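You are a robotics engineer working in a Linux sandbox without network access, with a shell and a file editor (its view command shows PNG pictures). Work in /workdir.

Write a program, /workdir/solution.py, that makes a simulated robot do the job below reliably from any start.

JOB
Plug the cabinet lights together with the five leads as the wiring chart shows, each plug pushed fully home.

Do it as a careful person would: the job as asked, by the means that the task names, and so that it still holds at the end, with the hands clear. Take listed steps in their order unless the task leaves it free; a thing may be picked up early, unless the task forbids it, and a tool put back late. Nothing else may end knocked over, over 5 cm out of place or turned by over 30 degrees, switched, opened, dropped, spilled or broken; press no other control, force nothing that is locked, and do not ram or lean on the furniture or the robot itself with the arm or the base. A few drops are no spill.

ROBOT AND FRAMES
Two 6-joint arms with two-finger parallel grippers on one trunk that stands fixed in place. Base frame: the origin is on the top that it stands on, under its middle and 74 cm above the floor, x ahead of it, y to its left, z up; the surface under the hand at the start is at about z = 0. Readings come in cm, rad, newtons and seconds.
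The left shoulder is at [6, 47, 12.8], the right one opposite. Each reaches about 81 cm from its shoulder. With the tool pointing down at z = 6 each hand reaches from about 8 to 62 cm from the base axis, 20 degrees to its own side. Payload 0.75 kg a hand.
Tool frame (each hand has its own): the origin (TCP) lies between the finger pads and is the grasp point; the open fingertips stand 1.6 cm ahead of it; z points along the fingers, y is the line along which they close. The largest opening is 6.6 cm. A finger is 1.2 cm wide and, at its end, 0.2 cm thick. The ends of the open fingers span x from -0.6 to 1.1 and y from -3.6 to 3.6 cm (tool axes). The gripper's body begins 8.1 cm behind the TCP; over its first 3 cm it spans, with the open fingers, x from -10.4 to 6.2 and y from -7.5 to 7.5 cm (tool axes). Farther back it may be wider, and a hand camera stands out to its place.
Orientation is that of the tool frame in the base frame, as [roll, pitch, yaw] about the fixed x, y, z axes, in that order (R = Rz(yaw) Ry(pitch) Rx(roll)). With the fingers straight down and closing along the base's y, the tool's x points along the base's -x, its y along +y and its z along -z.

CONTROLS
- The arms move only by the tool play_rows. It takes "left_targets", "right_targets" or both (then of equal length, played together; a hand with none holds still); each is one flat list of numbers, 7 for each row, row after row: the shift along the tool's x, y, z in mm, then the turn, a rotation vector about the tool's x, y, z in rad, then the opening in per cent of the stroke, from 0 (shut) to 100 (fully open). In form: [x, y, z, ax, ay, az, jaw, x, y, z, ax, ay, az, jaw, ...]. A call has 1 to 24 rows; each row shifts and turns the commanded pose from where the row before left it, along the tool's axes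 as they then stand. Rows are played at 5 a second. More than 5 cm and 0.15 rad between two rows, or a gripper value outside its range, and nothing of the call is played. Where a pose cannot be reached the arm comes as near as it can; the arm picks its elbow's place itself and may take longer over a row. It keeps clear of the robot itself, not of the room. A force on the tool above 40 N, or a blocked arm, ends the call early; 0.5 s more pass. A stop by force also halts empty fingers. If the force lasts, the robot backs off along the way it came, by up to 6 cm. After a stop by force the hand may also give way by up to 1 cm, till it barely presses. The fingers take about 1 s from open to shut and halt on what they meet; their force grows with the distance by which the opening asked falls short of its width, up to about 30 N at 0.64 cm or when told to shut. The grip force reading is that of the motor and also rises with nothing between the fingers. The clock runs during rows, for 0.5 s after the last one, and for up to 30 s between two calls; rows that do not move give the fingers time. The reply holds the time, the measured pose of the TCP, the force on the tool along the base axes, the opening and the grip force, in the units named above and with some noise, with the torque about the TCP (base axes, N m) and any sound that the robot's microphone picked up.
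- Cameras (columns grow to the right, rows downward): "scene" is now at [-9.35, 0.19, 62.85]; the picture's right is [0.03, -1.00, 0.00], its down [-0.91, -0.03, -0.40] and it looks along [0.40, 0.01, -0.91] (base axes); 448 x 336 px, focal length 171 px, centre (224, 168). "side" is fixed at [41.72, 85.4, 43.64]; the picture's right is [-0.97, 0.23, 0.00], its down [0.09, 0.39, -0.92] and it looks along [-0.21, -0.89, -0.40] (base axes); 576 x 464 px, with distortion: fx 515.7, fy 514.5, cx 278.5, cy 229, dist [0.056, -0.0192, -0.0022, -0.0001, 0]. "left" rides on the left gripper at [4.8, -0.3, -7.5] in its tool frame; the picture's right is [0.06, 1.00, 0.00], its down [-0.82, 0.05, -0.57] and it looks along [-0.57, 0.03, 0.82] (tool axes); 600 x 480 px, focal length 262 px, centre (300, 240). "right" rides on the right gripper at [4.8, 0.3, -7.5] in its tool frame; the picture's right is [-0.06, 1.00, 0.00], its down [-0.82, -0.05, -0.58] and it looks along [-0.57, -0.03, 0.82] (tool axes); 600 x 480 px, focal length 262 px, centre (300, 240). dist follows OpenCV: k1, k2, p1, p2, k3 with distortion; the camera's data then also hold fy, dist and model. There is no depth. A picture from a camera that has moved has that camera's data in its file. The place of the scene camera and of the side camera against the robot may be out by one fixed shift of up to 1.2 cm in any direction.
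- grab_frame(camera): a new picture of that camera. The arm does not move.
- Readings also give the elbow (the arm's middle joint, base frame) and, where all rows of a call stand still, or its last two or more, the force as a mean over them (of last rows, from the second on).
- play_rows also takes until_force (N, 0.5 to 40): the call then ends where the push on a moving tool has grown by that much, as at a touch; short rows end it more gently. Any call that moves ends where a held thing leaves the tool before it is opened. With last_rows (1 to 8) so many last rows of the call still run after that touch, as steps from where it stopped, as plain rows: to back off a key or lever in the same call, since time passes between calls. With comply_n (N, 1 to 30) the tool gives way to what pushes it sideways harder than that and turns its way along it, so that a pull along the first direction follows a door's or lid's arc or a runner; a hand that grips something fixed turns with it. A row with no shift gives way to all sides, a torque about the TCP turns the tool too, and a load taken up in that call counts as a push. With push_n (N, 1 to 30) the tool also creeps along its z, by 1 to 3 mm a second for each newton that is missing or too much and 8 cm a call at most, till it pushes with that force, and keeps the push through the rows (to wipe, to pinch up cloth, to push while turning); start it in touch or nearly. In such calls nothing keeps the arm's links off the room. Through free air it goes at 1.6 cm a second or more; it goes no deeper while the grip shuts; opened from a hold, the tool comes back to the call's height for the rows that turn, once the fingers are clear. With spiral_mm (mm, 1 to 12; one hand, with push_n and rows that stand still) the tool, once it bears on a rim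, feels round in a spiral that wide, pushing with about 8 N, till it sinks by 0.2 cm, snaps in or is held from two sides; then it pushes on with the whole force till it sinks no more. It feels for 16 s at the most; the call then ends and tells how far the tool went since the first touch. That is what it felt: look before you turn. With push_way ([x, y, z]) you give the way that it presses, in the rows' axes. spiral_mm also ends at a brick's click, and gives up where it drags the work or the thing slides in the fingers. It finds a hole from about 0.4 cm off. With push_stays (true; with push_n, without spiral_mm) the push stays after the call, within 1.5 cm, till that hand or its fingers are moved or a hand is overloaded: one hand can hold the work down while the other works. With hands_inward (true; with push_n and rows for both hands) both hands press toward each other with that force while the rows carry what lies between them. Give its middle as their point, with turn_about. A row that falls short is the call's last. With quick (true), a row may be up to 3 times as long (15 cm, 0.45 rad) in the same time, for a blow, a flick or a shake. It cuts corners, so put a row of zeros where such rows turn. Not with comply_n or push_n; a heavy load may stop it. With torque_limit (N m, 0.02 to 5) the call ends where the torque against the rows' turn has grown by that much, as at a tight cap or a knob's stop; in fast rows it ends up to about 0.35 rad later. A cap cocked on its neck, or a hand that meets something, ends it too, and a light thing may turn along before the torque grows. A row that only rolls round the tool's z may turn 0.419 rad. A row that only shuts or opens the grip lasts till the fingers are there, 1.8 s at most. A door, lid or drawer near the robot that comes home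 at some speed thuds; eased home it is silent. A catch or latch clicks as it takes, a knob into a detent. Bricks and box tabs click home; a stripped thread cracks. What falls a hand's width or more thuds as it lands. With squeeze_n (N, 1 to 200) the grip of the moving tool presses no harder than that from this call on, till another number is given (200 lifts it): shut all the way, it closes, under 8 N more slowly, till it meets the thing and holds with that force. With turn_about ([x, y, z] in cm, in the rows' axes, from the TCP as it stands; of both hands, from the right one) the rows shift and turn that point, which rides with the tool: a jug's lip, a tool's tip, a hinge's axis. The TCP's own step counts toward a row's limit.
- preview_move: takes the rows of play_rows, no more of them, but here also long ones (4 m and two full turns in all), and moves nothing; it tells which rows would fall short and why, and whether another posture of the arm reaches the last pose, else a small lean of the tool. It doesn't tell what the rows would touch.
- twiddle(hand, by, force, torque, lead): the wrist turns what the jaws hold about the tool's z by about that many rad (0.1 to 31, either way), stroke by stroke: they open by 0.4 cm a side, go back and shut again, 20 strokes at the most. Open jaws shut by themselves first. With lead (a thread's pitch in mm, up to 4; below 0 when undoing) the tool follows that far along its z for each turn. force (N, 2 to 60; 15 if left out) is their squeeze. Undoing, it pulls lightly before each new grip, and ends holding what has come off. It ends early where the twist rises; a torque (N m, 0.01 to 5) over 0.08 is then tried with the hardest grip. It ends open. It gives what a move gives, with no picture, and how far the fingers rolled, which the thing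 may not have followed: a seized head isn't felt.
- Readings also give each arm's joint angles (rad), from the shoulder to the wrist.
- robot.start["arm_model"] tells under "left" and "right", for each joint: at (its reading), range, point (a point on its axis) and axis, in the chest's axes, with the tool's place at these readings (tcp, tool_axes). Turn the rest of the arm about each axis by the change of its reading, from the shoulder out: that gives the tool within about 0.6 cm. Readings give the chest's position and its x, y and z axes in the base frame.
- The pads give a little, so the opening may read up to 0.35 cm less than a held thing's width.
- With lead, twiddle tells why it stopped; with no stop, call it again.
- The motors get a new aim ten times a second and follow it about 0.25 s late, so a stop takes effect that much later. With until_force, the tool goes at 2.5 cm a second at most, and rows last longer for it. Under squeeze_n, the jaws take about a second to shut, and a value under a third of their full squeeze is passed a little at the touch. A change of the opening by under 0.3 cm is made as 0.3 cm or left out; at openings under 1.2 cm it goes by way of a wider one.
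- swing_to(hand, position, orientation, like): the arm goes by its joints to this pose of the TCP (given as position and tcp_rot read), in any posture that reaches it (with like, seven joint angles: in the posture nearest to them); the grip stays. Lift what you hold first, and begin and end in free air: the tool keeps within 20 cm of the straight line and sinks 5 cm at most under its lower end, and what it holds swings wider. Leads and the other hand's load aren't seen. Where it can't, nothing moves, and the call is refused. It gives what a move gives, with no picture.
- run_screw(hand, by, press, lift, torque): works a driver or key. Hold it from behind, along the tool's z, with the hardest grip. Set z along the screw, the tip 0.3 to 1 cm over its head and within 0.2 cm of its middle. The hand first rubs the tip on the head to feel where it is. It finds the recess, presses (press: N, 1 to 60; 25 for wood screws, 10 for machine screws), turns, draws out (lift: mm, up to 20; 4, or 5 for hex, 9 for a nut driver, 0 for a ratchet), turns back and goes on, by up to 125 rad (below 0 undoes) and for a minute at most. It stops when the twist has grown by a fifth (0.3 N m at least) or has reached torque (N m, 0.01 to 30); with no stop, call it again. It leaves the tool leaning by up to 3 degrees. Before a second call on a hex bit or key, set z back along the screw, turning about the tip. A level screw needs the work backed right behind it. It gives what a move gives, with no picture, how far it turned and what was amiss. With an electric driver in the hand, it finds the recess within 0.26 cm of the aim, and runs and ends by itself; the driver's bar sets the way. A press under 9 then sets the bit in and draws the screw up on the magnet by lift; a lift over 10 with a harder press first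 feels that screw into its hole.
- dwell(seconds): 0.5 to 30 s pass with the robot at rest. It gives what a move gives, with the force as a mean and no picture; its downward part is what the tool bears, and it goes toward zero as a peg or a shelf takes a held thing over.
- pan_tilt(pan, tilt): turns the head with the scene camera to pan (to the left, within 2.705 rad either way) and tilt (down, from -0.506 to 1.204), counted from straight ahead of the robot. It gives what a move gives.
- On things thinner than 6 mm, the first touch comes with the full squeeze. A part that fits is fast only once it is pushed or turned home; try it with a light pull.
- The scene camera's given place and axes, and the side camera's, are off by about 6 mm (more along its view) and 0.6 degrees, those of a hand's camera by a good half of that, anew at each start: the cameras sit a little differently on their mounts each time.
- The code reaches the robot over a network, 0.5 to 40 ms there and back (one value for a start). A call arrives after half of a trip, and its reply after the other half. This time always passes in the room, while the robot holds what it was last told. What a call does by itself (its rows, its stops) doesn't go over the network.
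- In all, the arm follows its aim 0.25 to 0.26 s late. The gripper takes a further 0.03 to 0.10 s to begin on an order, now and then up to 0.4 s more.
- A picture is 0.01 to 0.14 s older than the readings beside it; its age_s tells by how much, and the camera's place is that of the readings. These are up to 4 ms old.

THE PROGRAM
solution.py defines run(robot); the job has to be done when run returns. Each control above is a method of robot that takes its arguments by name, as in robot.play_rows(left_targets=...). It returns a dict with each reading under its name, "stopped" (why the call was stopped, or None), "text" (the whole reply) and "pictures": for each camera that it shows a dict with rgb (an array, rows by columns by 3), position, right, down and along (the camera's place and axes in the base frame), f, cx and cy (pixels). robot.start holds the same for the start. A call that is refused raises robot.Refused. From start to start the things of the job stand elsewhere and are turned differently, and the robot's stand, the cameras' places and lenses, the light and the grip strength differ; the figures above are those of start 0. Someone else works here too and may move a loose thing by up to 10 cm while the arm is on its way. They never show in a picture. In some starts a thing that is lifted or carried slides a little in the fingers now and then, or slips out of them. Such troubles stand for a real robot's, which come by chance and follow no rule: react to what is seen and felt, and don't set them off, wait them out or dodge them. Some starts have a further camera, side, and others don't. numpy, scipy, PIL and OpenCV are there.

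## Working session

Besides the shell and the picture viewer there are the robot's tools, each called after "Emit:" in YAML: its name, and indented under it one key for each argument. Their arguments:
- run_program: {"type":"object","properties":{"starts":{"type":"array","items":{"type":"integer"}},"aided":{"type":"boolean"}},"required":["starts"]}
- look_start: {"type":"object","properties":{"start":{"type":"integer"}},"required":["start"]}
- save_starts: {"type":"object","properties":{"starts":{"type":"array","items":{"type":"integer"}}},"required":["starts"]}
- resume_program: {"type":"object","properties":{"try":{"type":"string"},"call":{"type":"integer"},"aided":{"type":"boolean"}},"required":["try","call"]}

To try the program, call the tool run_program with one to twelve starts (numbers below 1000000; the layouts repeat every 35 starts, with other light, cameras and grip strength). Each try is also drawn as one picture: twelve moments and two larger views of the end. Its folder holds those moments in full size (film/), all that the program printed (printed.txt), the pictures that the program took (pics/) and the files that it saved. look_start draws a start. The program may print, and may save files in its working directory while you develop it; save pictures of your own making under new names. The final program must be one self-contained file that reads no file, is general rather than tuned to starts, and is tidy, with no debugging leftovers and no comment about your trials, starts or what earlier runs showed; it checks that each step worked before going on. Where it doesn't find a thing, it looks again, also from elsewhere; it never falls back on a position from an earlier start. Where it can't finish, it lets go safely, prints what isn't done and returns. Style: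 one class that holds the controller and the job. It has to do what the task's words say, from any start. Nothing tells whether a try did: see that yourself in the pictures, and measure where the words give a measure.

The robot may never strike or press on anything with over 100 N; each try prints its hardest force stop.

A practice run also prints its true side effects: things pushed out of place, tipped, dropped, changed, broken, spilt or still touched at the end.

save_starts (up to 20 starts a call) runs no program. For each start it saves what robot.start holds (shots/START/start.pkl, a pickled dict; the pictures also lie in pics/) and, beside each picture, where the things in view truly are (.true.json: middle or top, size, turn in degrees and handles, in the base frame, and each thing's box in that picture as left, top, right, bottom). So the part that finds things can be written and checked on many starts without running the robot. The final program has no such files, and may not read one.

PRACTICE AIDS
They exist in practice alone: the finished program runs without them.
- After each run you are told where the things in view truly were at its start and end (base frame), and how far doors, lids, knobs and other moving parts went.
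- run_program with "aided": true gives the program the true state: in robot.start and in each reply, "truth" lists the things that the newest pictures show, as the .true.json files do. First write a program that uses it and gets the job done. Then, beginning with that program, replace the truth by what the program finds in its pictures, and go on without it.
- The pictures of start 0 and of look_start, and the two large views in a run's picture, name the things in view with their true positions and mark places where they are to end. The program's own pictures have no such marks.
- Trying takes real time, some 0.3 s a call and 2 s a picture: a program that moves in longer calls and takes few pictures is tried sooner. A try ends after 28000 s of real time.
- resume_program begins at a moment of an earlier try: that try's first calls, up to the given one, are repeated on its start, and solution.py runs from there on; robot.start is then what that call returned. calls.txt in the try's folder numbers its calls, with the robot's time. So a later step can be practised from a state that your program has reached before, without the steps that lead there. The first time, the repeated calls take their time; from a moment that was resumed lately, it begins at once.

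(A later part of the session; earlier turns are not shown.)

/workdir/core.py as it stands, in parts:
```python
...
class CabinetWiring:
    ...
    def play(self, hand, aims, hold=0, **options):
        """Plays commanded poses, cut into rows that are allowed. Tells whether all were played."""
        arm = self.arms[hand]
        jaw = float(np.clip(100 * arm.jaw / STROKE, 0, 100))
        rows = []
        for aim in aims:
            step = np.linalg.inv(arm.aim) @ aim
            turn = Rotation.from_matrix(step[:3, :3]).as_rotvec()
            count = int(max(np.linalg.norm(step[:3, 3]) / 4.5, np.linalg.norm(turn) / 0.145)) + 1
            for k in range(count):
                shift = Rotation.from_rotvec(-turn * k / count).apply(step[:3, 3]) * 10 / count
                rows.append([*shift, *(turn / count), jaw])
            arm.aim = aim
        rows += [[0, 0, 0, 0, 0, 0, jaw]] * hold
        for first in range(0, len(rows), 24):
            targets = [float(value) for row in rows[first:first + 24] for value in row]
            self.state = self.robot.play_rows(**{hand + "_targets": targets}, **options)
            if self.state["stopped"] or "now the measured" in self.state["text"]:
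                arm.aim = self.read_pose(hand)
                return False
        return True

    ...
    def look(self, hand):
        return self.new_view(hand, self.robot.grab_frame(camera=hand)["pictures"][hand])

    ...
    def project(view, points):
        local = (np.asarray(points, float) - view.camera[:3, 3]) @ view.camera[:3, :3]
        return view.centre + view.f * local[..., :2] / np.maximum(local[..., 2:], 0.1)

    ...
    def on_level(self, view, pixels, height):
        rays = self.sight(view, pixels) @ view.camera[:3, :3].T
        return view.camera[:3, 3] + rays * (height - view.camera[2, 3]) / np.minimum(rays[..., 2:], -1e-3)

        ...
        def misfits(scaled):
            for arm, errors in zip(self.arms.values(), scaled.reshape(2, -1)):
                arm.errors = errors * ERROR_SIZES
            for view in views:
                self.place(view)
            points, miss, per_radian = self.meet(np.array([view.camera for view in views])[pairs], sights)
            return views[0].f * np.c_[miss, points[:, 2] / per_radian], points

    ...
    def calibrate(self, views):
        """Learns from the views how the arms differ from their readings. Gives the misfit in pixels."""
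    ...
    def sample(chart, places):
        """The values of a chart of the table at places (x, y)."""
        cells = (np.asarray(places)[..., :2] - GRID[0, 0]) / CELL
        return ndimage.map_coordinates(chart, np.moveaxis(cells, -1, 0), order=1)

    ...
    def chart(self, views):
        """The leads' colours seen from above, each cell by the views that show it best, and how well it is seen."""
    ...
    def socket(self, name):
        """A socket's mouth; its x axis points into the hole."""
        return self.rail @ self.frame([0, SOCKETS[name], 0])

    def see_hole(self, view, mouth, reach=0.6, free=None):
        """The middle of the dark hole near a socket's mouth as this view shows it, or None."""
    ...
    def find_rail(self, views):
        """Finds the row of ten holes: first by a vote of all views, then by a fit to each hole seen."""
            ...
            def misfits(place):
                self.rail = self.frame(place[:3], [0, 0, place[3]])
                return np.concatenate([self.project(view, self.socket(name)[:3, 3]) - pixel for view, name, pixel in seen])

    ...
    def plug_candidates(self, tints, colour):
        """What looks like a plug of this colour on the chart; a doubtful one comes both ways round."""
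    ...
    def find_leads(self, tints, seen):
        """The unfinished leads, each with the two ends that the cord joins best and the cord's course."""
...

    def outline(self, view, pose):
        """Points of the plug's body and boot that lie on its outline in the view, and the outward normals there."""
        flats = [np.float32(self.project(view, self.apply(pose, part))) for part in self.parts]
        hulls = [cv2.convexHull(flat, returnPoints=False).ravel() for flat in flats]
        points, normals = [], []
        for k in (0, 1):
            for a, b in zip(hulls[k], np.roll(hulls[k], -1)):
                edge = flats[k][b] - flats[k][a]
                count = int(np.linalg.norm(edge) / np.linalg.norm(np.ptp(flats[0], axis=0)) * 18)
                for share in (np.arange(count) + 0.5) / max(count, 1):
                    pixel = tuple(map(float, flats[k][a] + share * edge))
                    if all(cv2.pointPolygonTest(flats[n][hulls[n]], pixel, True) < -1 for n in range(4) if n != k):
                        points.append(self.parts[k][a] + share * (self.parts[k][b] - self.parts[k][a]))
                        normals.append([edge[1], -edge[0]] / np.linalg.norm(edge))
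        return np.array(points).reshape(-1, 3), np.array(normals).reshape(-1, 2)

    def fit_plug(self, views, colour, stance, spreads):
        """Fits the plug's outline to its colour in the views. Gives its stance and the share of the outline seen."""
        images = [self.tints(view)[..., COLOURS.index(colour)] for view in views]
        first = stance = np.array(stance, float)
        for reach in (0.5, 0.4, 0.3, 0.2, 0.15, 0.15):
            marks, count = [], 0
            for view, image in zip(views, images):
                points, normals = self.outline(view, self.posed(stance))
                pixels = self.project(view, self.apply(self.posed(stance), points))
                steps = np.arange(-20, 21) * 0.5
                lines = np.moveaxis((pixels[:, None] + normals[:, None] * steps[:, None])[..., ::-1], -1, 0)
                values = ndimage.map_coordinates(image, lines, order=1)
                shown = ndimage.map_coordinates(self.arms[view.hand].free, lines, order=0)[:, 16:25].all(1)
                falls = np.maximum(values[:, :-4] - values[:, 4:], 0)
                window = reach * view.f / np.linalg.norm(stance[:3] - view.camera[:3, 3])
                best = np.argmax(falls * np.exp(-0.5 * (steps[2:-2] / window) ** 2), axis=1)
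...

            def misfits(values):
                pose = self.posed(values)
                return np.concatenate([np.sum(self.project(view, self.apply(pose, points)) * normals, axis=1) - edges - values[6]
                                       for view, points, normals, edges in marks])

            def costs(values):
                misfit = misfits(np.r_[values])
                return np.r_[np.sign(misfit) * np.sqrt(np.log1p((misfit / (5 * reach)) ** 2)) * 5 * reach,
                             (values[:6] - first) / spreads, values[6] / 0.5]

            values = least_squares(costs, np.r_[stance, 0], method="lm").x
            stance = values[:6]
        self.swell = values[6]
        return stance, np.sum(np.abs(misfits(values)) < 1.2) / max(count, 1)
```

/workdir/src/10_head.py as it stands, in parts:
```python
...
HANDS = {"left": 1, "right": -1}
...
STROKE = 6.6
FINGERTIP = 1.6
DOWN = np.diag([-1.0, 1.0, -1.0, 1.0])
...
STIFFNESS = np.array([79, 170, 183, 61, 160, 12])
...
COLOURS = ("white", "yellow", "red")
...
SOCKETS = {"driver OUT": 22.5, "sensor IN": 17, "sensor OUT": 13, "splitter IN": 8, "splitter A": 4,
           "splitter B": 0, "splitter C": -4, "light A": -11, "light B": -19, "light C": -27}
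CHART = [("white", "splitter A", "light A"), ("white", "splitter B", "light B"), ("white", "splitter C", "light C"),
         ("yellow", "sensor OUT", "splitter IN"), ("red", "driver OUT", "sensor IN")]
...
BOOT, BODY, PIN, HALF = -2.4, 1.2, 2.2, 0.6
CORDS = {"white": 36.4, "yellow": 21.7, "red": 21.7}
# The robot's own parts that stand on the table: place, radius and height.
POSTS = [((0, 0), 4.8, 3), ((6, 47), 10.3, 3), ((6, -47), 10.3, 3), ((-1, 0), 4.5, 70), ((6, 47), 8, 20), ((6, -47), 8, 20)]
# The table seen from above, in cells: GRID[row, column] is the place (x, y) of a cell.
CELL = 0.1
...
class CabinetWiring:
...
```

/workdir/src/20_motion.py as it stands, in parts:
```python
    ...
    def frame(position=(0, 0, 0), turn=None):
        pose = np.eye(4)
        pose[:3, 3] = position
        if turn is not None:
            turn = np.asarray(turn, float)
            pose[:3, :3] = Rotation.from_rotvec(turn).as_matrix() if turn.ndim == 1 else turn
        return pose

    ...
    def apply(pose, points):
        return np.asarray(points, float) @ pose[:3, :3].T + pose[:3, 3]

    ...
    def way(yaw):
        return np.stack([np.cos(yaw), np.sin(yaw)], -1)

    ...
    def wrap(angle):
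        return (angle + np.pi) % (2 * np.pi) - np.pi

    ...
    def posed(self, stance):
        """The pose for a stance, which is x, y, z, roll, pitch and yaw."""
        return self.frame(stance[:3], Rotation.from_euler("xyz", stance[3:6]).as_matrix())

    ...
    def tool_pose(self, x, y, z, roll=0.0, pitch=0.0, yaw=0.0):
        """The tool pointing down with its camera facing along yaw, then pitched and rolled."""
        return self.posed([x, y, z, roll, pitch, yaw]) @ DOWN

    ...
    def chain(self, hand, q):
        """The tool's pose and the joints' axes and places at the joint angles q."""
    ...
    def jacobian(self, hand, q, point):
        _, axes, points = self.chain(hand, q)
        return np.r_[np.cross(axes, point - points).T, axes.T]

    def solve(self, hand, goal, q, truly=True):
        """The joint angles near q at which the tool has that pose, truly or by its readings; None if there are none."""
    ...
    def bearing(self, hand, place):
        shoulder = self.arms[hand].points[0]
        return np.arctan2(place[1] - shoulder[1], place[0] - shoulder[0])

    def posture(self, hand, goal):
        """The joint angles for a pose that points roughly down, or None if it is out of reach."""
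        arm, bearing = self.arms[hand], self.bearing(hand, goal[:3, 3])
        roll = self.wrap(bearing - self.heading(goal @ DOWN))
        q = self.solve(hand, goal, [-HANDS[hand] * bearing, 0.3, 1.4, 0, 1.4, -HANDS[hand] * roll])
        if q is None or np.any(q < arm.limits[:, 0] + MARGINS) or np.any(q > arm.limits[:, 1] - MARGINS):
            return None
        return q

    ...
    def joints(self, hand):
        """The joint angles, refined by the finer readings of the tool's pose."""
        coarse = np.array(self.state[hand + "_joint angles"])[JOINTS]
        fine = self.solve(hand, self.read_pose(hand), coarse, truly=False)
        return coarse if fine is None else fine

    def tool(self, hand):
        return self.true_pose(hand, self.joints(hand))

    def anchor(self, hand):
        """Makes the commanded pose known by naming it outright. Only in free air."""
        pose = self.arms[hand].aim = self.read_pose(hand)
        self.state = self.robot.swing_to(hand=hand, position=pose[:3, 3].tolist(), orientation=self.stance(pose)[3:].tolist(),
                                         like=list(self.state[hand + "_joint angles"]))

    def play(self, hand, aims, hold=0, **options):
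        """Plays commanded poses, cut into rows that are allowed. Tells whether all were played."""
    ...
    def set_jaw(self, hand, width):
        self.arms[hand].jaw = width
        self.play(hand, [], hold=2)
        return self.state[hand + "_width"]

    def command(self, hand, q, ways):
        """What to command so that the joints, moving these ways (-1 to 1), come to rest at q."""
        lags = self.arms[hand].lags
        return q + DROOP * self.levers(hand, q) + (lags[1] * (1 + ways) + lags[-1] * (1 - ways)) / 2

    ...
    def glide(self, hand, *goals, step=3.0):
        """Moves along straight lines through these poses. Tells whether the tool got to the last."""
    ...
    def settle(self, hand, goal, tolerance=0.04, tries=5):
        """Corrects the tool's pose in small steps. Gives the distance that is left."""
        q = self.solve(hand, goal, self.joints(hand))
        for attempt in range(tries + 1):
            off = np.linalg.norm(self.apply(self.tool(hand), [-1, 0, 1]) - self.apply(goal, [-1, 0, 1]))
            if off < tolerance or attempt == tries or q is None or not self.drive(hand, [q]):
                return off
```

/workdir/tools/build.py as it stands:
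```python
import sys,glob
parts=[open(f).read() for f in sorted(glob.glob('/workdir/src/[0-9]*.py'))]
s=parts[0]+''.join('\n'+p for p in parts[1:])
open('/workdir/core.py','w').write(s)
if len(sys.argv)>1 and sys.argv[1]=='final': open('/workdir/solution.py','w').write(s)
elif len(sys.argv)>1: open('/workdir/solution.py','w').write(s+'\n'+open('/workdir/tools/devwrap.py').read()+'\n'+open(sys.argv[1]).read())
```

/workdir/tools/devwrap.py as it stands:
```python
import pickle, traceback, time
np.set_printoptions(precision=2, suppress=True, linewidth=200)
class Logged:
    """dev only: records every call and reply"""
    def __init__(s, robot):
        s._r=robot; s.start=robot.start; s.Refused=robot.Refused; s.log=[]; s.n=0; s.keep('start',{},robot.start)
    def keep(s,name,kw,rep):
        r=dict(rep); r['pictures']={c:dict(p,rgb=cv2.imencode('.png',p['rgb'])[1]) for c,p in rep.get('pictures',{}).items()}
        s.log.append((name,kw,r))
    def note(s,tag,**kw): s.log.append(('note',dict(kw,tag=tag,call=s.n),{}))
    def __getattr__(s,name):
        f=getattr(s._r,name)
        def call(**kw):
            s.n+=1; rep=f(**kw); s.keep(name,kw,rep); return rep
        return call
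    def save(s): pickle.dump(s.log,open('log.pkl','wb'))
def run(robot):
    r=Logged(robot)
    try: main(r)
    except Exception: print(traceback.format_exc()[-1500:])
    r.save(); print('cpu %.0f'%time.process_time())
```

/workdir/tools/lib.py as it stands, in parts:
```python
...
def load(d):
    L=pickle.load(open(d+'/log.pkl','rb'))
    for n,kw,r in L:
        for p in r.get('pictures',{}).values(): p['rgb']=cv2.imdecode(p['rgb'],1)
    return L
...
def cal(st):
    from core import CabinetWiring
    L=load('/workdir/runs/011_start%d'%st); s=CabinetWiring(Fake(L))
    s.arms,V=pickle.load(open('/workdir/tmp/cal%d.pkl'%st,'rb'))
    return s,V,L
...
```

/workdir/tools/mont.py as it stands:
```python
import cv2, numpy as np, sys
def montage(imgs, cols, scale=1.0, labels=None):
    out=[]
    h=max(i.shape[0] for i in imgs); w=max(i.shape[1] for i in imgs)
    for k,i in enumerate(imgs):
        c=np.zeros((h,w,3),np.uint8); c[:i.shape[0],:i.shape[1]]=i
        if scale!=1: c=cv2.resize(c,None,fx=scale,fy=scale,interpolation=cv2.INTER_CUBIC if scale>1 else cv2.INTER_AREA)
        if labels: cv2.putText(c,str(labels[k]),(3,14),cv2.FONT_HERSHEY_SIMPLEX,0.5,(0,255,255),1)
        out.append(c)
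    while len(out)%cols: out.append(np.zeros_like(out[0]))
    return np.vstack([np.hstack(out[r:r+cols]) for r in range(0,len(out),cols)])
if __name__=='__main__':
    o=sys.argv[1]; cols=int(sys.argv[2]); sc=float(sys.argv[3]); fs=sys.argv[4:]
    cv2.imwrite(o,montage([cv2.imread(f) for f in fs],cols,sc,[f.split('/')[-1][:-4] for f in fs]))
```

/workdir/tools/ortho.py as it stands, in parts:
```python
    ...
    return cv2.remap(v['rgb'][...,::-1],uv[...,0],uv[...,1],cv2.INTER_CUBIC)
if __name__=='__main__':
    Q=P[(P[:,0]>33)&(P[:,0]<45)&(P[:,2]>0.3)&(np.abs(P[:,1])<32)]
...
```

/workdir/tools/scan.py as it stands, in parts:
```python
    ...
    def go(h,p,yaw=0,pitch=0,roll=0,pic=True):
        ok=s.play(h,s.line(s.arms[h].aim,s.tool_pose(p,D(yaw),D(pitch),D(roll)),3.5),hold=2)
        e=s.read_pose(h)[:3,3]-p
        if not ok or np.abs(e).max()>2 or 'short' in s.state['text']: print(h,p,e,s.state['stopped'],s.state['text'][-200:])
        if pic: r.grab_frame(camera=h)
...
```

View /workdir/tmp/a.png

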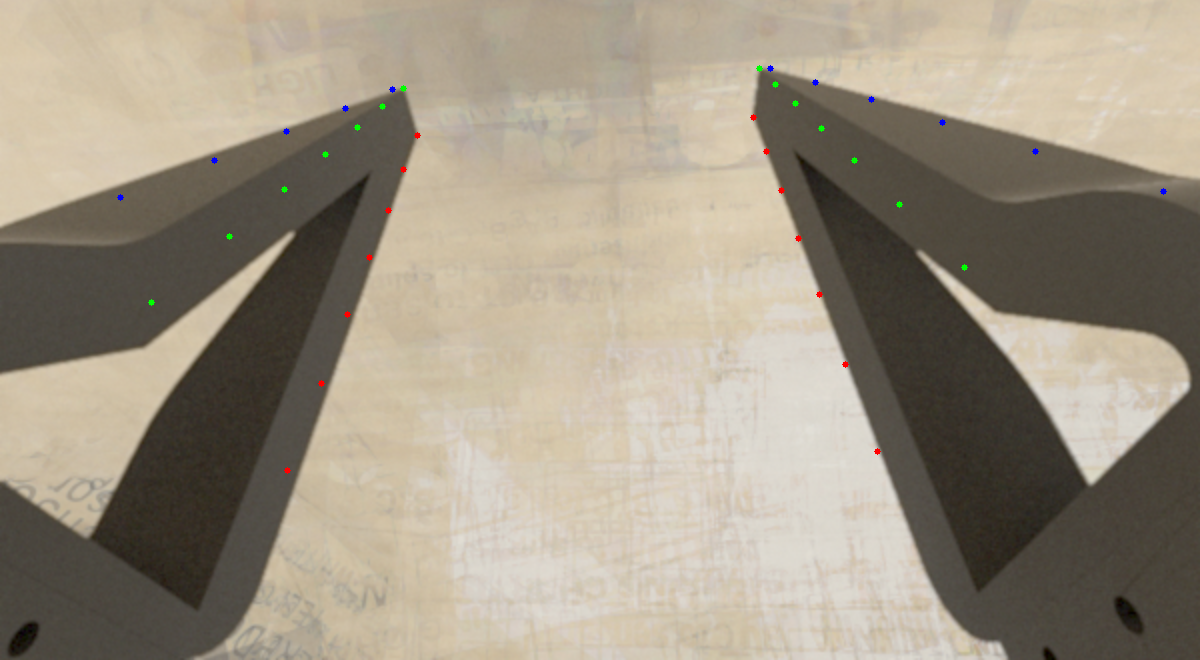

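```bash
cd /workdir; python3 - <<'E'
s=open('/workdir/src/55_plug.py').read()
s=s.replace('''    def outline(self, view, pose):
        """Points of the plug's body and boot that lie on its outline in the view, and the outward normals there."""
        flats = [np.float32(self.project(view, self.apply(pose, part))) for part in self.parts]
''','''    def outline(self, view, pose, colour):
        """Points on the outline of a plug's body and boot, and the outward normals there.

        A white plug's sides take on the table's hue, so only its top counts."""
        parts = [self.parts[0][self.parts[0][:, 2] > (0 if colour == "white" else -1)], *self.parts[1:]]
        flats = [np.float32(self.project(view, self.apply(pose, part))) for part in parts]
''').replace("points.append(self.parts[k][a] + share * (self.parts[k][b] - self.parts[k][a]))","points.append(parts[k][a] + share * (parts[k][b] - parts[k][a]))")
s=s.replace("self.outline(view, self.posed(stance))","self.outline(view, self.posed(stance), colour)").replace("        self.swell = values[6]\n","").replace("misfits(np.r_[values])","misfits(values)")
s+='''
    def inspect(self, views, plug):
        """The stance of a plug that was seen from afar, by close views; None if it isn't there."""
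        near = [other for other in self.plug_candidates(self.chart(views[-1:])[0], plug.colour)
                if np.linalg.norm(other.at - plug.at) < 2 and np.cos(other.yaw - plug.yaw) > 0.8]
        seen = min(near, key=lambda other: np.linalg.norm(other.at - plug.at), default=plug)
        pixel, fits = self.project(views[-1], [*seen.at, 0.35]), []
        for height in (0.6, 1.0, 1.4, 1.8):
            middle = self.on_level(views[-1], pixel, height + 0.3 * (plug.colour == "white"))
            fits.append(self.fit_plug(views, plug.colour, [*middle[:2], height, 0, 0, seen.yaw], [1, 1, 0.3, 0.1, 0.15, 0.3]))
            if fits[-1][1] > 0.8:
                break
        stance, share = max(fits, key=lambda fit: fit[1])
        if share < 0.45 or np.linalg.norm(stance[:2] - plug.at) > 2.5:
            return None
        if stance[2] < HALF + 0.2 and abs(stance[4]) < 0.1:
            stance[2], stance[4] = HALF + 0.3 * (stance[2] - HALF), 0
        return stance
'''
open('/workdir/src/55_plug.py','w').write(s)
s=open('/workdir/src/20_motion.py').read()
s=s.replace('''        roll = self.wrap(bearing''','''        if np.linalg.norm(goal[:3, 3] - 18 * goal[:3, 2] - arm.points[1]) > 68:
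            return None
        roll = self.wrap(bearing''')
open('/workdir/src/20_motion.py','w').write(s)
s=open('/workdir/src/10_head.py').read()
s=s.replace("# The robot's own parts",'''# Ways to lean the hand on a plug (roll, pitch, yaw), with what each costs, and the jaw's opening round a plug.
LEANS = [(0, (0, 0, 0)), (1, (0, 0, 0.2)), (1, (0, 0, -0.2)), (2, (0, -0.25, 0)), (4, (0.2, 0, 0)), (4, (-0.2, 0, 0)),
         (6, (0.35, 0, 0)), (6, (-0.35, 0, 0))]
OPENING = 2.2
CARRY_HEIGHT = 8.5
# The robot's own parts''')
s+="        self.setbacks = []\n"
open('/workdir/src/10_head.py','w').write(s)
E
cat > src/60_hands.py <<'E'
    # ------------------------------------------------------------------ where a hand can go

    def room(self, pose, width):
        """The least gap between the hand and the rail, the plugs in it or the robot's own parts."""
        points = [(x, side * (width / 2 + 0.2 + 0.4 * rise), FINGERTIP - rise) for rise in range(9)
                  for x in (-0.26 - 0.15 * rise, 0.74 + 0.3 * rise) for side in (-1, 0, 1)]
        points += [*product((-10.4, -5, 0), (-3.5, 3.5), (-8.1,)), *product((0, 6.2), (-7.5, 0, 7.5), (-8.1,))]
        points = self.apply(pose, points)
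        x, y, z = self.apply(np.linalg.inv(self.rail), points).T
        gaps = [np.max([-x, np.abs(y) - 32, z - 1.85], axis=0), np.max([-x - 0.35, np.abs(y) - 32, z + 1.6], axis=0)]
        gaps += [np.max([BOOT - BODY - 1 - x, np.abs(y - SOCKETS[name]) - HALF, z - HALF], axis=0) for name in self.plugged]
        gaps += [np.maximum(np.linalg.norm(points[:, :2] - centre, axis=1) - radius, points[:, 2] - height)
                 for centre, radius, height in POSTS]
        return np.min(gaps)

    def raised(self, pose, height):
        return self.frame([0, 0, height - pose[2, 3]]) @ pose

    def effort(self, hand, pose):
        """What it costs to bring the hand down to this pose; infinite if it can't be done."""
        if self.room(pose, OPENING) < 0.2 or self.room(self.raised(pose, CARRY_HEIGHT), STROKE) < 0.2:
            return np.inf
        q = self.posture(hand, self.raised(pose, CARRY_HEIGHT))
        if q is None or self.posture(hand, pose) is None:
            return np.inf
        return 4 * max(0.85 - q[2], 0) + 8 * max(abs(q[5]) - 2.8, 0)

    def grip_pose(self, stance, lean, lowest=0.17):
        """The tool's pose round a plug's body, the fingertips no lower than that."""
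        pose = self.posed([*stance[:3], 0, *stance[4:]]) @ self.posed([0, 0, 0, *lean]) @ DOWN @ self.frame([-0.09, 0, -1.17])
        tips = self.apply(pose, list(product((-0.26, 0.74), (-OPENING / 2, OPENING / 2), (FINGERTIP,))))
        return self.frame([0, 0, max(lowest - 0.07 - tips[:, 2].min(), 0)]) @ pose

    def at_socket(self, mouth, held, roll, depth):
        """The tool's pose that has the held plug's pin that deep in the socket."""
        return mouth @ self.frame([depth - PIN, 0, 0], [roll, 0, 0]) @ np.linalg.inv(held)

    # ------------------------------------------------------------------ taking and putting down

    def rise(self, hand, height):
        pose = self.tool(hand)
        return pose[2, 3] > height - 0.5 or self.glide(hand, self.raised(pose, height), step=1.5)

    def travel(self, hand, goal, step=3.0):
        """Goes to a pose in free air, round the camera's post."""
        start, stops = self.tool(hand), []
        for pose in (start, goal):
            if pose[0, 3] < 15 and np.linalg.norm(goal[:3, 3] - start[:3, 3]) > 10:
                stops.append(self.frame([17 - pose[0, 3], 0, 0]) @ pose)
        return self.glide(hand, *[stop for stop in stops if self.posture(hand, stop) is not None], goal, step=step)

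    def park(self, hand):
        goal = self.tool_pose(26, 40 * HANDS[hand], 26)
        if np.linalg.norm(self.tool(hand)[:3, 3] - goal[:3, 3]) > 3:
            self.rise(hand, 12)
            self.arms[hand].jaw = STROKE
            self.travel(hand, goal, step=4.0)

    def close_views(self, hand, grip):
        """Two views of the place of a grip, from one side and from above."""
        self.park("left" if hand == "right" else "right")
        above, views = self.raised(grip, CARRY_HEIGHT), []
        sides = [self.frame([0, 0, 1]) @ above @ self.frame([-2, side, 0]) for side in (-6, 6, -4, 4)]
        sides = [pose for pose in sides if self.room(pose, STROKE) > 0.5 and self.posture(hand, pose) is not None]
        self.arms[hand].jaw = STROKE
        for pose in [*sides[:1], above]:
            if not self.travel(hand, pose):
                return []
            views.append(self.look(hand))
        return views

    def clasp(self, hand, grip, widths):
        """Goes down to the grip and shuts the fingers. Lets go again unless they hold something of such a width."""
        above = self.frame([0, 0, 2]) @ grip
        self.arms[hand].jaw = OPENING
        if self.glide(hand, above, step=1.2):
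            self.settle(hand, above, 0.1, 2)
            if self.glide(hand, grip, step=0.5) and self.settle(hand, grip, 0.05, 3) < 0.3:
                if widths[0] < self.set_jaw(hand, 0) < widths[1]:
                    return True
        self.let_go(hand)
        return False

    def let_go(self, hand):
        """Takes the strain off the arm, opens the fingers and draws them straight up."""
        self.play(hand, [self.chain(hand, self.command(hand, self.joints(hand), np.zeros(6)))[0]], hold=1)
        self.set_jaw(hand, OPENING)
        pose = self.tool(hand)
        self.glide(hand, pose @ self.frame([0, 0, -2.5]), step=0.8)
        self.rise(hand, CARRY_HEIGHT + 1)

    def take_plug(self, hand, plug, lean, lowest):
        """Grips a loose plug. Gives its pose in the tool's frame, or None."""
        views = self.close_views(hand, self.grip_pose([*plug.at, HALF, 0, 0, plug.yaw], lean))
        stance = self.inspect(views, plug) if views else None
        if stance is None:
            return None
        grip = self.grip_pose(stance, lean, lowest)
        if self.room(grip, OPENING) < 0.05 or self.posture(hand, grip) is None or not self.clasp(hand, grip, (0.95, 1.25)):
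            return None
        held = self.stance(DOWN @ np.linalg.inv(self.tool(hand)) @ self.posed(stance))
        return DOWN @ self.posed([held[0], 0, held[2], 0, held[4], np.pi * (np.cos(lean[2]) < 0)])

    def carry(self, hand, goal, towards):
        """Lifts what is held, giving its cord slack, and brings it over the goal. Tells whether it is still held."""
        start, width = self.tool(hand), self.state[hand + "_width"]
        back = np.r_[towards - start[:2, 3], 0]
        lifted = self.raised(self.frame(back * min(1, 3 / np.linalg.norm(back))) @ start, CARRY_HEIGHT)
        if self.posture(hand, lifted) is None or self.room(lifted, width) < 0.2:
            lifted = self.raised(start, CARRY_HEIGHT)
        if not self.glide(hand, self.frame([0, 0, 2.5]) @ start, lifted, step=1.0) or self.state[hand + "_width"] < 0.6 * width:
            return False
        return self.travel(hand, self.raised(goal, CARRY_HEIGHT), step=1.5) and self.state[hand + "_width"] > 0.6 * width

    # ------------------------------------------------------------------ plugging in

    def depth(self, hand, mouth, held):
        return self.apply(np.linalg.inv(mouth) @ self.tool(hand) @ held, [PIN, 0, 0])[0]

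    def press(self, hand, mouth, held, roll):
        """Pushes the pin along the socket's axis, harder once it is in. Gives its depth and whether it snapped home."""
        path = [self.solve(hand, self.at_socket(mouth, held, roll, depth), self.joints(hand)) for depth in (0, 1)]
        ways = np.clip((path[1] - path[0]) / 0.001, -1, 1)
        tip = mouth[:3, 3]
        per_newton = self.jacobian(hand, path[0], tip)[:3].T @ mouth[:3, 0] / 100 / STIFFNESS
        depth, force, snapped = self.depth(hand, mouth, held), 0, False
        for _ in range(16):
            q = path[0] + (path[1] - path[0]) * min(depth + 0.35, 1.1)
            aim = self.chain(hand, self.command(hand, q, ways) + force * per_newton)[0]
            played = self.play(hand, [aim], hold=1)
            before, depth = depth, self.depth(hand, mouth, held)
            self.robot.note("press", force=force, depth=depth, off=self.apply(np.linalg.inv(mouth) @ self.tool(hand) @ held, [PIN, 0, 0])[1:])
            if snapped or not played or force > (28 if depth > 0.35 else 3):
                break
            snapped = "snap" in self.state["text"]
            if depth - before < 0.15 or snapped:
                force += 2.5
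        return depth, snapped or "snap" in self.state["text"]

    def plug_in(self, hand, name, held, roll):
        """Brings the held plug home in the socket, correcting its aim by what a miss shows."""
        mouth = self.socket(name)
        for attempt in range(5):
            if not self.glide(hand, *[self.at_socket(mouth, held, roll, depth) for depth in (-2.0, -1.2)], step=0.8):
                return False
            self.settle(hand, self.at_socket(mouth, held, roll, -1.2), 0.1, 2)
            view = self.look(hand)
            hole = self.see_hole(view, mouth, 0.4, np.ones(view.rgb.shape[:2]))
            self.robot.note("aim", hole=None if hole is None else self.apply(np.linalg.inv(mouth), hole), held=held, mouth=mouth)
            if hole is not None:
                mouth = self.frame(hole, mouth[:3, :3])
            self.glide(hand, self.at_socket(mouth, held, roll, -0.4), step=0.4)
            self.settle(hand, self.at_socket(mouth, held, roll, -0.35), 0.03, 5)
            depth, snapped = self.press(hand, mouth, held, roll)
            self.look(hand)
            if snapped:
                return True
            if depth < 0.35:
                sight = mouth[:3, 3] - self.apply(self.at_socket(mouth, held, roll, 0), self.arms[hand].mount[:3, 3])
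                mouth = self.frame(sight * depth / (sight @ mouth[:3, 0])) @ mouth
        return False
E
cat > src/70_plan.py <<'E'
    # ------------------------------------------------------------------ choosing the next move

    def open_sockets(self, lead):
        """The sockets that a loose end of this lead may go into, each with the socket for its other end."""
        pairs = [pair for colour, *names in CHART if colour == lead.colour for pair in (names, names[::-1])]
        return [(name, other) for name, other in pairs if name not in self.plugged
                and (other == lead.ends[0].socket if lead.ends[0].socket else other not in self.plugged)]

    def landing(self, tints, at, yaw, inner):
        """How much of any lead lies where the fingertips come down on both sides of a place."""
        spots = np.array(list(product(np.linspace(-0.6, 0.4, 6), np.outer([-1, 1], np.linspace(inner, 1.4, 4)).ravel())))
        places = at + spots[:, :1] * self.way(yaw) + spots[:, 1:] * self.way(yaw + np.pi / 2)
        return np.sort(self.sample(tints.max(2), places))[-3:].mean()

    def crowding(self, tints, plug):
        """What other leads and earlier setbacks add to the cost of gripping a plug, and how low the fingers may go."""
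        beside = self.landing(tints, plug.at, plug.yaw, 1.0) > 0.6
        top = plug.at + np.linspace(-1.1, 1.1, 12)[:, None] * self.way(plug.yaw)
        covered = max(self.sample(tints[..., k], top).max() for k in (1, 2) if COLOURS[k] != plug.colour) > 0.6
        touching = any(end is not plug and not end.socket and np.linalg.norm(end.at - plug.at) < 2
                       for lead in self.leads for end in lead.ends)
        return 3 * beside + 14 * covered + 4 * touching + self.setback(plug.at), 0.5 if beside else 0.17

    def setback(self, at):
        return sum(cost for place, cost in self.setbacks if np.linalg.norm(place - at) < 1.5)

    def best_lean(self, hand, plug, turn=0.0):
        best = (np.inf, None)
        for cost, (roll, pitch, yaw) in LEANS:
            if cost < best[0]:
                lean = (roll, pitch, yaw + turn)
                cost += self.effort(hand, self.grip_pose([*plug.at, HALF, 0, 0, plug.yaw], lean))
                best = min(best, (cost, lean), key=lambda choice: choice[0])
        return best

    def best_roll(self, hand, name, pitch=0.0):
        """The cost of plugging into this socket with this hand, and the roll about the pin that it takes."""
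        held = np.linalg.inv(self.grip_pose([0, 0, 9, 0, 0, 0], (0, pitch, 0))) @ self.frame([0, 0, 9])
        return min((12 * abs(roll) + self.effort(hand, self.at_socket(self.socket(name), held, roll, 0.5)), roll)
                   for roll in (0, -0.2 * HANDS[hand]))

    def awkward(self, at, yaw, hands):
        """A rough cost of gripping a plug at such a place with one of these hands."""
        if self.room(self.tool_pose(*at, 1.8, 0, 0, yaw), OPENING) < 0.6:
            return 8
        costs = [8]
        for hand in hands:
            reach = np.linalg.norm(at - self.arms[hand].points[0][:2])
            turn = abs(self.wrap(yaw - self.bearing(hand, at)))
            costs.append(max(reach - 53, 20 - reach, 0) + 8 * max(turn - 2.6, 0))
        return min(costs)

    def dragged(self, end, puller, length):
        """Where a loose plug comes to lie when its cord is pulled to a place."""
        away = end.at - puller
        if np.linalg.norm(away) < length:
            return end.at, end.yaw
        return puller + away * length / np.linalg.norm(away), np.arctan2(away[1], away[0])

    def insertions(self, tints, lead, sockets):
        """The ways to take one of this lead's plugs straight to a socket."""
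        waiting = any(other.colour == lead.colour and other.ends[0].socket for other in self.leads)
        basic = -5 if lead.ends[0].socket else 12 * waiting + 1.5 * (lead.colour != "white") + 0.2 * lead.doubt
        for plug in (end for end in lead.ends if not end.socket):
            crowding, lowest = self.crowding(tints, plug)
            for hand in HANDS:
                gripping, lean = self.best_lean(hand, plug)
                for name, other in self.open_sockets(lead) if lean else []:
                    plugging, roll = self.best_roll(hand, name, lean[1]) if lean[1] else sockets[hand, name]
                    cost = basic + crowding + gripping + plugging + 0.03 * np.linalg.norm(self.socket(name)[:2, 3] - plug.at)
                    for partner in (end for end in lead.ends if end is not plug and not end.socket):
                        boot = self.apply(self.socket(name), [-6, 0, 0])[:2]
                        cost += self.awkward(*self.dragged(partner, boot, CORDS[lead.colour] + 1),
                                             [able for able in HANDS if sockets[able, other][0] < 3])
                    yield Item(cost=cost, lead=lead, plug=plug, hand=hand, lean=lean, lowest=lowest, socket=name, roll=roll)

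    def holds(self, tints, lead, plug, course):
        """The ways to take hold of a lead at or near a plug, whose cord takes this course."""
        if plug.score:
            crowding, lowest = self.crowding(tints, plug)
            for hand, turn in product(HANDS, (0, np.pi)):
                cost, lean = self.best_lean(hand, plug, turn)
                yield Item(cost=cost + crowding, hand=hand, at=plug.at, yaw=plug.yaw, turn=turn, along=0, lean=lean, lowest=lowest)
        for k in range(3, len(course) - 12, 3):
            step = course[k - 2] - course[k + 2]
            yaw, along = np.arctan2(step[1], step[0]), 0.4 * k - BOOT
            own = self.sample(tints[..., COLOURS.index(lead.colour)], course[k - 2:k + 3]).min()
            crowding = 10 * (self.landing(tints, course[k], yaw, 0.55) > 0.6) + 10 * (own < 0.5) + self.setback(course[k])
            for hand, turn in product(HANDS, (0, np.pi)):
                cost = 2 + 0.25 * along + crowding + self.effort(hand, self.tool_pose(*course[k], FINGERTIP, 0, 0, yaw + turn))
                yield Item(cost=cost, hand=hand, at=course[k], yaw=yaw, turn=turn, along=along)

    def shifting(self, tints, lead, sockets):
        """The best way to move a loose end of this lead to where it can be taken and plugged in."""
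        able = [hand for hand in HANDS if any(sockets[hand, name][0] < 3 for name, _ in self.open_sockets(lead))]
        step = lead.course[-1] - lead.course[-4]
        hidden = Item(colour=lead.colour, at=lead.course[-1], yaw=np.arctan2(step[1], step[0]), score=0, socket=None)
        first, last = (*lead.ends, hidden)[:2]
        clutter = cv2.GaussianBlur(np.float32(tints.max(2) > 0.6), (0, 0), 15)
        best = Item(cost=np.inf)
        for plug, other, course in [(last, first, lead.course[::-1])] + [(first, last, lead.course)] * (not first.socket):
            for hold in sorted(self.holds(tints, lead, plug, course), key=lambda hold: hold.cost)[:3]:
                root = other.at + BOOT * self.way(other.yaw)
                for place in np.array(list(product(range(13, 26, 3), range(-36, 37, 3))), float):
                    yaw = np.arctan2(*(place - root)[::-1])
                    at, lies = (place + hold.along * self.way(yaw), yaw) if hold.along < 7 else self.dragged(plug, place, hold.along)
                    cost = 13 + hold.cost + 25 * self.sample(clutter, [at])[0] + 0.04 * np.linalg.norm(place - hold.at)
                    taut = np.linalg.norm(place - root) + hold.along - CORDS[lead.colour]
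                    if cost >= best.cost or other.socket and taut > -3 or np.linalg.norm(at - plug.at) < 4:
                        continue
                    cost += 0.1 * max(-taut - 10, 0) + 2 * self.awkward(at, lies, able)
                    goal = self.tool_pose(*place, 2.2, 0, 0, yaw + hold.turn)
                    if cost < best.cost and cost + self.effort(hold.hand, goal) < best.cost:
                        best = Item(cost=cost + self.effort(hold.hand, goal), lead=lead, plug=plug, hand=hold.hand,
                                    hold=hold, goal=goal, socket=None)
        return best

    def next_move(self, tints):
        sockets = {(hand, name): self.best_roll(hand, name) for hand in HANDS for name in SOCKETS if name not in self.plugged}
        moves = [move for lead in self.leads for move in self.insertions(tints, lead, sockets)]
        if min((move.cost for move in moves), default=np.inf) > 12:
            moves += [self.shifting(tints, lead, sockets) for lead in self.leads]
        return min((move for move in moves if np.isfinite(move.cost)), key=lambda move: move.cost, default=None)
E
cat > src/80_job.py <<'E'
    # ------------------------------------------------------------------ the job

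    def scan(self, hand, stances):
        """Views from these stances, which are given for the left hand, with angles in degrees."""
        self.park("left" if hand == "right" else "right")
        self.rise(hand, 12)
        self.arms[hand].jaw, side, views = STROKE, HANDS[hand], []
        for x, y, z, roll, pitch, yaw in stances:
            if self.travel(hand, self.tool_pose(x, side * y, z, *np.radians([side * roll, pitch, side * yaw])), step=4.0):
                views.append(self.look(hand))
        return views

    def survey(self, first):
        return [view for hand in sorted(HANDS, key=lambda hand: hand != first) for view in self.scan(hand, SURVEY)]

    def get_bearings(self):
        """Learns the arms' errors and finds the rail. Gives views of the table, or None."""
        for hand in HANDS:
            self.anchor(hand)
        table, close = [], []
        for attempt in range(2):
            for hand in HANDS:
                table += self.scan(hand, np.add(SURVEY, [0, 3 * attempt, 2 * attempt, 0, 0, 0]))
                close += self.scan(hand, np.add(CLOSE_SCAN, [0, 4 * attempt, attempt, 0, 0, 0]))
            if self.calibrate(table + close) < 0.4 and self.find_rail(table + close):
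                return table
        return None

    def slack_point(self, move):
        """A place towards which a lifted plug's cord goes slack."""
        end = move.lead.ends[0]
        return end.at + 3 * BOOT * self.way(end.yaw) if end.socket else move.plug.at - 5 * self.way(move.plug.yaw)

    def connect(self, move):
        hand = move.hand
        held = self.take_plug(hand, move.plug, move.lean, move.lowest)
        if held is None:
            return False
        if self.carry(hand, self.at_socket(self.socket(move.socket), held, move.roll, -2.0), self.slack_point(move)):
            self.look(hand)
            if self.plug_in(hand, move.socket, held, move.roll):
                self.let_go(hand)
                self.plugged.add(move.socket)
                return True
        self.put_down(hand)
        return False

    def put_down(self, hand, goal=None):
        """Lays down whatever the hand holds, at the goal or else a little back from the rail."""
        if self.state[hand + "_width"] > 0.15:
            if goal is None:
                x, y, _, _, _, yaw = self.stance(self.tool(hand) @ DOWN)
                goal = self.tool_pose(min(x, self.rail[0, 3] - 10), y, 2.2, 0, 0, yaw)
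                self.glide(hand, self.raised(goal, self.tool(hand)[2, 3]), step=1.5)
            self.glide(hand, goal, step=1.0)
        self.let_go(hand)

    def take_cord(self, hand, hold, colour):
        views = self.close_views(hand, self.tool_pose(*hold.at, FINGERTIP, 0, 0, hold.yaw + hold.turn))
        if not views:
            return False
        own = self.chart(views[-1:])[0][..., COLOURS.index(colour)]
        offsets = np.arange(-0.8, 0.81, 0.1)
        places = hold.at + offsets[:, None] * self.way(hold.yaw + np.pi / 2)
        strength = np.mean([self.sample(own, places + step * self.way(hold.yaw)) for step in (-0.4, 0, 0.4)], axis=0)
        if strength.max() < 0.5:
            return False
        place = places[np.argmax(ndimage.uniform_filter1d(strength, 3) - 0.3 * np.abs(offsets))]
        return self.clasp(hand, self.tool_pose(*place, FINGERTIP - 0.03, 0, 0, hold.yaw + hold.turn), (0.15, 0.6))

    def shift(self, move):
        hand, hold = move.hand, move.hold
        if hold.along:
            taken = self.take_cord(hand, hold, move.lead.colour)
        else:
            taken = self.take_plug(hand, move.plug, hold.lean, hold.lowest) is not None
        if not taken:
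            return False
        arrived = self.carry(hand, move.goal, move.goal[:2, 3])
        self.put_down(hand, move.goal if arrived else None)
        return arrived

    def work(self):
        views = self.get_bearings()
        if views is None:
            print("The rail's sockets could not be found.")
            return
        for _ in range(22):
            tints, seen = self.chart(views)
            self.leads = self.find_leads(tints, seen)
            move = self.next_move(tints)
            self.robot.note("plan", tints=cv2.imencode(".png", np.uint8(255 * tints))[1], leads=self.leads, move=move, plugged=set(self.plugged))
            if move is None:
                break
            if not (self.connect(move) if move.socket else self.shift(move)):
                self.setbacks.append((move.plug.at if move.socket else move.hold.at, 5))
            if len(self.plugged) == len(SOCKETS):
                break
            views = self.survey(move.hand)

    def run(self):
        self.work()
        for hand in HANDS:
            self.park(hand)
        for colour, *names in CHART:
            if not self.plugged >= set(names):
                print(f"Not done: the {colour} lead from {names[0]} to {names[1]}.")
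E
python3 - <<'E'
s=open('/workdir/src/10_head.py').read()
s=s.replace("# The table seen from above",'''# Where the left hand looks from (x, y, z, roll, pitch, yaw in degrees); the right hand mirrors them.
SURVEY = [(32, 9, 20, 0, 0, 0), (22, 9, 20, 0, 0, 0), (17, 9, 20, 0, 15, 0),
          (17, 29, 20, 0, 15, 0), (22, 31, 20, 0, 0, 0), (32, 31, 20, 0, 0, 0)]
CLOSE_SCAN = [(28, 24, 11, 0, -30, 0), (28, 12, 11, 0, -30, 0), (28, -1, 11, -10, -30, 0), (25, 3, 9, 0, 0, 80),
              (25, 8, 9, 0, 0, -70), (25, 14, 9, 0, 0, 0), (25, 24, 9, 0, 0, 70)]
# The table seen from above''')
open('/workdir/src/10_head.py','w').write(s)
E
cat > tools/job.py <<'E'
def main(r):
    s=CabinetWiring(r); r.job=s
    def trace(name):
        f=getattr(s,name)
        def g(*a,**k):
            n=r.n; out=f(*a,**k); r.note('ret',name=name,out=out,first=n,args=[x for x in a if isinstance(x,(str,float,int,tuple,np.ndarray))]); return out
        setattr(s,name,g)
    for n in ('calibrate','find_rail','inspect','clasp','take_plug','take_cord','carry','press','plug_in','connect','shift','settle'): trace(n)
    try: s.run()
    finally:
        r.note('end',arms=s.arms,rail=s.rail,plugged=s.plugged)
        print('plugged',len(s.plugged),'calls',r.n)
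E
python3 tools/build.py tools/job.py; cat > tmp/a.py <<'E'
from lib import *
from core import *
for st in (1,5,9,14,18,25):
    s,V,L=cal(st); s.rail=pickle.load(open('tmp/rail%d.pkl'%st,'rb'))
    T,seen=s.chart(V[:6]+V[15:21]); s.leads=s.find_leads(T,seen); t=time.time()
    m=s.next_move(T); print(st,round(m.cost,1),m.hand,m.lead.colour,m.plug.at,m.socket,m.lean,m.roll,'%.1f'%(time.time()-t))
    if st==9:
        sockets = {(hand, name): s.best_roll(hand, name) for hand in HANDS for name in SOCKETS}
        for h in HANDS: print(h,np.array([sockets[h,n] for n in SOCKETS]).T)
        t=time.time(); m=s.shifting(T,s.leads[3],sockets); print(m.cost,m.hold,m.goal[:3,3],time.time()-t)
E
./py tmp/a.py
```

```text
1 0.7 right white [ 30. -19.] light B (0, 0, 0.0) 0 0.5
5 2.2 left white [26.6 17.8] splitter A (0, 0, 0.0) 0 0.5
9 0.6 right white [ 29.9 -18.8] light B (0, 0, 0.0) 0 0.5
left [[ 0.    0.    0.    0.    0.    0.    0.77   inf   inf   inf]
 [ 0.    0.    0.    0.    0.    0.    0.   -0.2  -0.2  -0.2 ]]
right [[ inf  inf  inf 3.85 2.4  0.   0.   0.   0.   0.  ]
 [0.   0.   0.   0.2  0.2  0.   0.   0.   0.   0.  ]]
13.436185203164769 namespace(cost=np.int64(0), hand='right', at=array([ 24.9, -12.8]), yaw=np.float64(1.0471975511965974), turn=0, along=0, lean=(0, 0, 0), lowest=0.17) [22.  -3.   2.2] 1.1205790042877197
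14 2.4 left red [19.7 23.6] driver OUT (0, 0, 0.0) 0 0.4
18 0.9 right white [ 27.4 -36.9] light C (0, 0, 0.0) 0 0.6
25 0.7 right white [ 27.5 -15. ] light A (0, 0, 0.0) 0 0.6
```

```bash
cd /workdir
cat > tools/rep.py <<'E'
from lib import *
import core,os
from core import *
def raw(d): return pickle.load(open(d+'/log.pkl','rb'))
def report(d,verbose=0):
    L=raw(d); line=''; print('==',d)
    for n,kw,r in L:
        if n=='note':
            t=kw['tag']
            if t=='plan':
                m=kw['move']
                if line: print(line)
                line='c%d [%s] '%(kw['call'],' '.join('%s%d:%.0f'%(l.colour[0],len(l.ends),l.doubt) for l in kw['leads']))
                if m: line+='%s %s (%.0f,%.0f,%.0f°) $%.0f >%s '%(m.hand[0],m.lead.colour[0],*m.plug.at,np.degrees(m.plug.yaw),m.cost,(m.socket[:3]+m.socket[-2:]+(' lean%s'%(m.lean,) if any(m.lean) else '')+(' roll' if m.roll else '')+(' high' if m.lowest>.3 else '')) if m.socket else 'SHIFT along %.0f turn %.0f to %s'%(m.hold.along,m.hold.turn,m.goal[:2,3]))
            elif t=='press' and verbose: line+='\n      F%.0f d%.2f %s'%(kw['force'],kw['depth'],kw['off'])
            elif t=='aim' and verbose: line+='hole%s '%(None if kw['hole'] is None else kw['hole'][1:])
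            elif t=='ret':
                nm,o=kw['name'],kw['out']
                if nm=='calibrate': line+='cal %.2f '%o
                elif nm=='inspect': line+='insp None ' if o is None else ('z%.2f p%.0f '%(o[2],np.degrees(o[4])) if o[2]>.75 or o[4] or verbose else '')
                elif nm=='press': line+='P(%.2f%s) '%(o[0],' snap' if o[1] else '')
                elif nm in('clasp','carry','take_cord','find_rail','shift') and not o: line+=nm.upper()+'-FAIL(c%d) '%kw['call']
                elif nm=='settle' and verbose>1: line+='s%.2f/%d '%(o,kw['call']-kw['first'])
        elif r.get('stopped'): line+='STOP[%s] '%r['stopped'][:40]
        elif 'now the measured' in r.get('text',''): line+='SHORT '
    print(line)
if __name__=='__main__':
    for d in sys.argv[2:]: report(d,int(sys.argv[1]))
E
```

```text
(no output)
```

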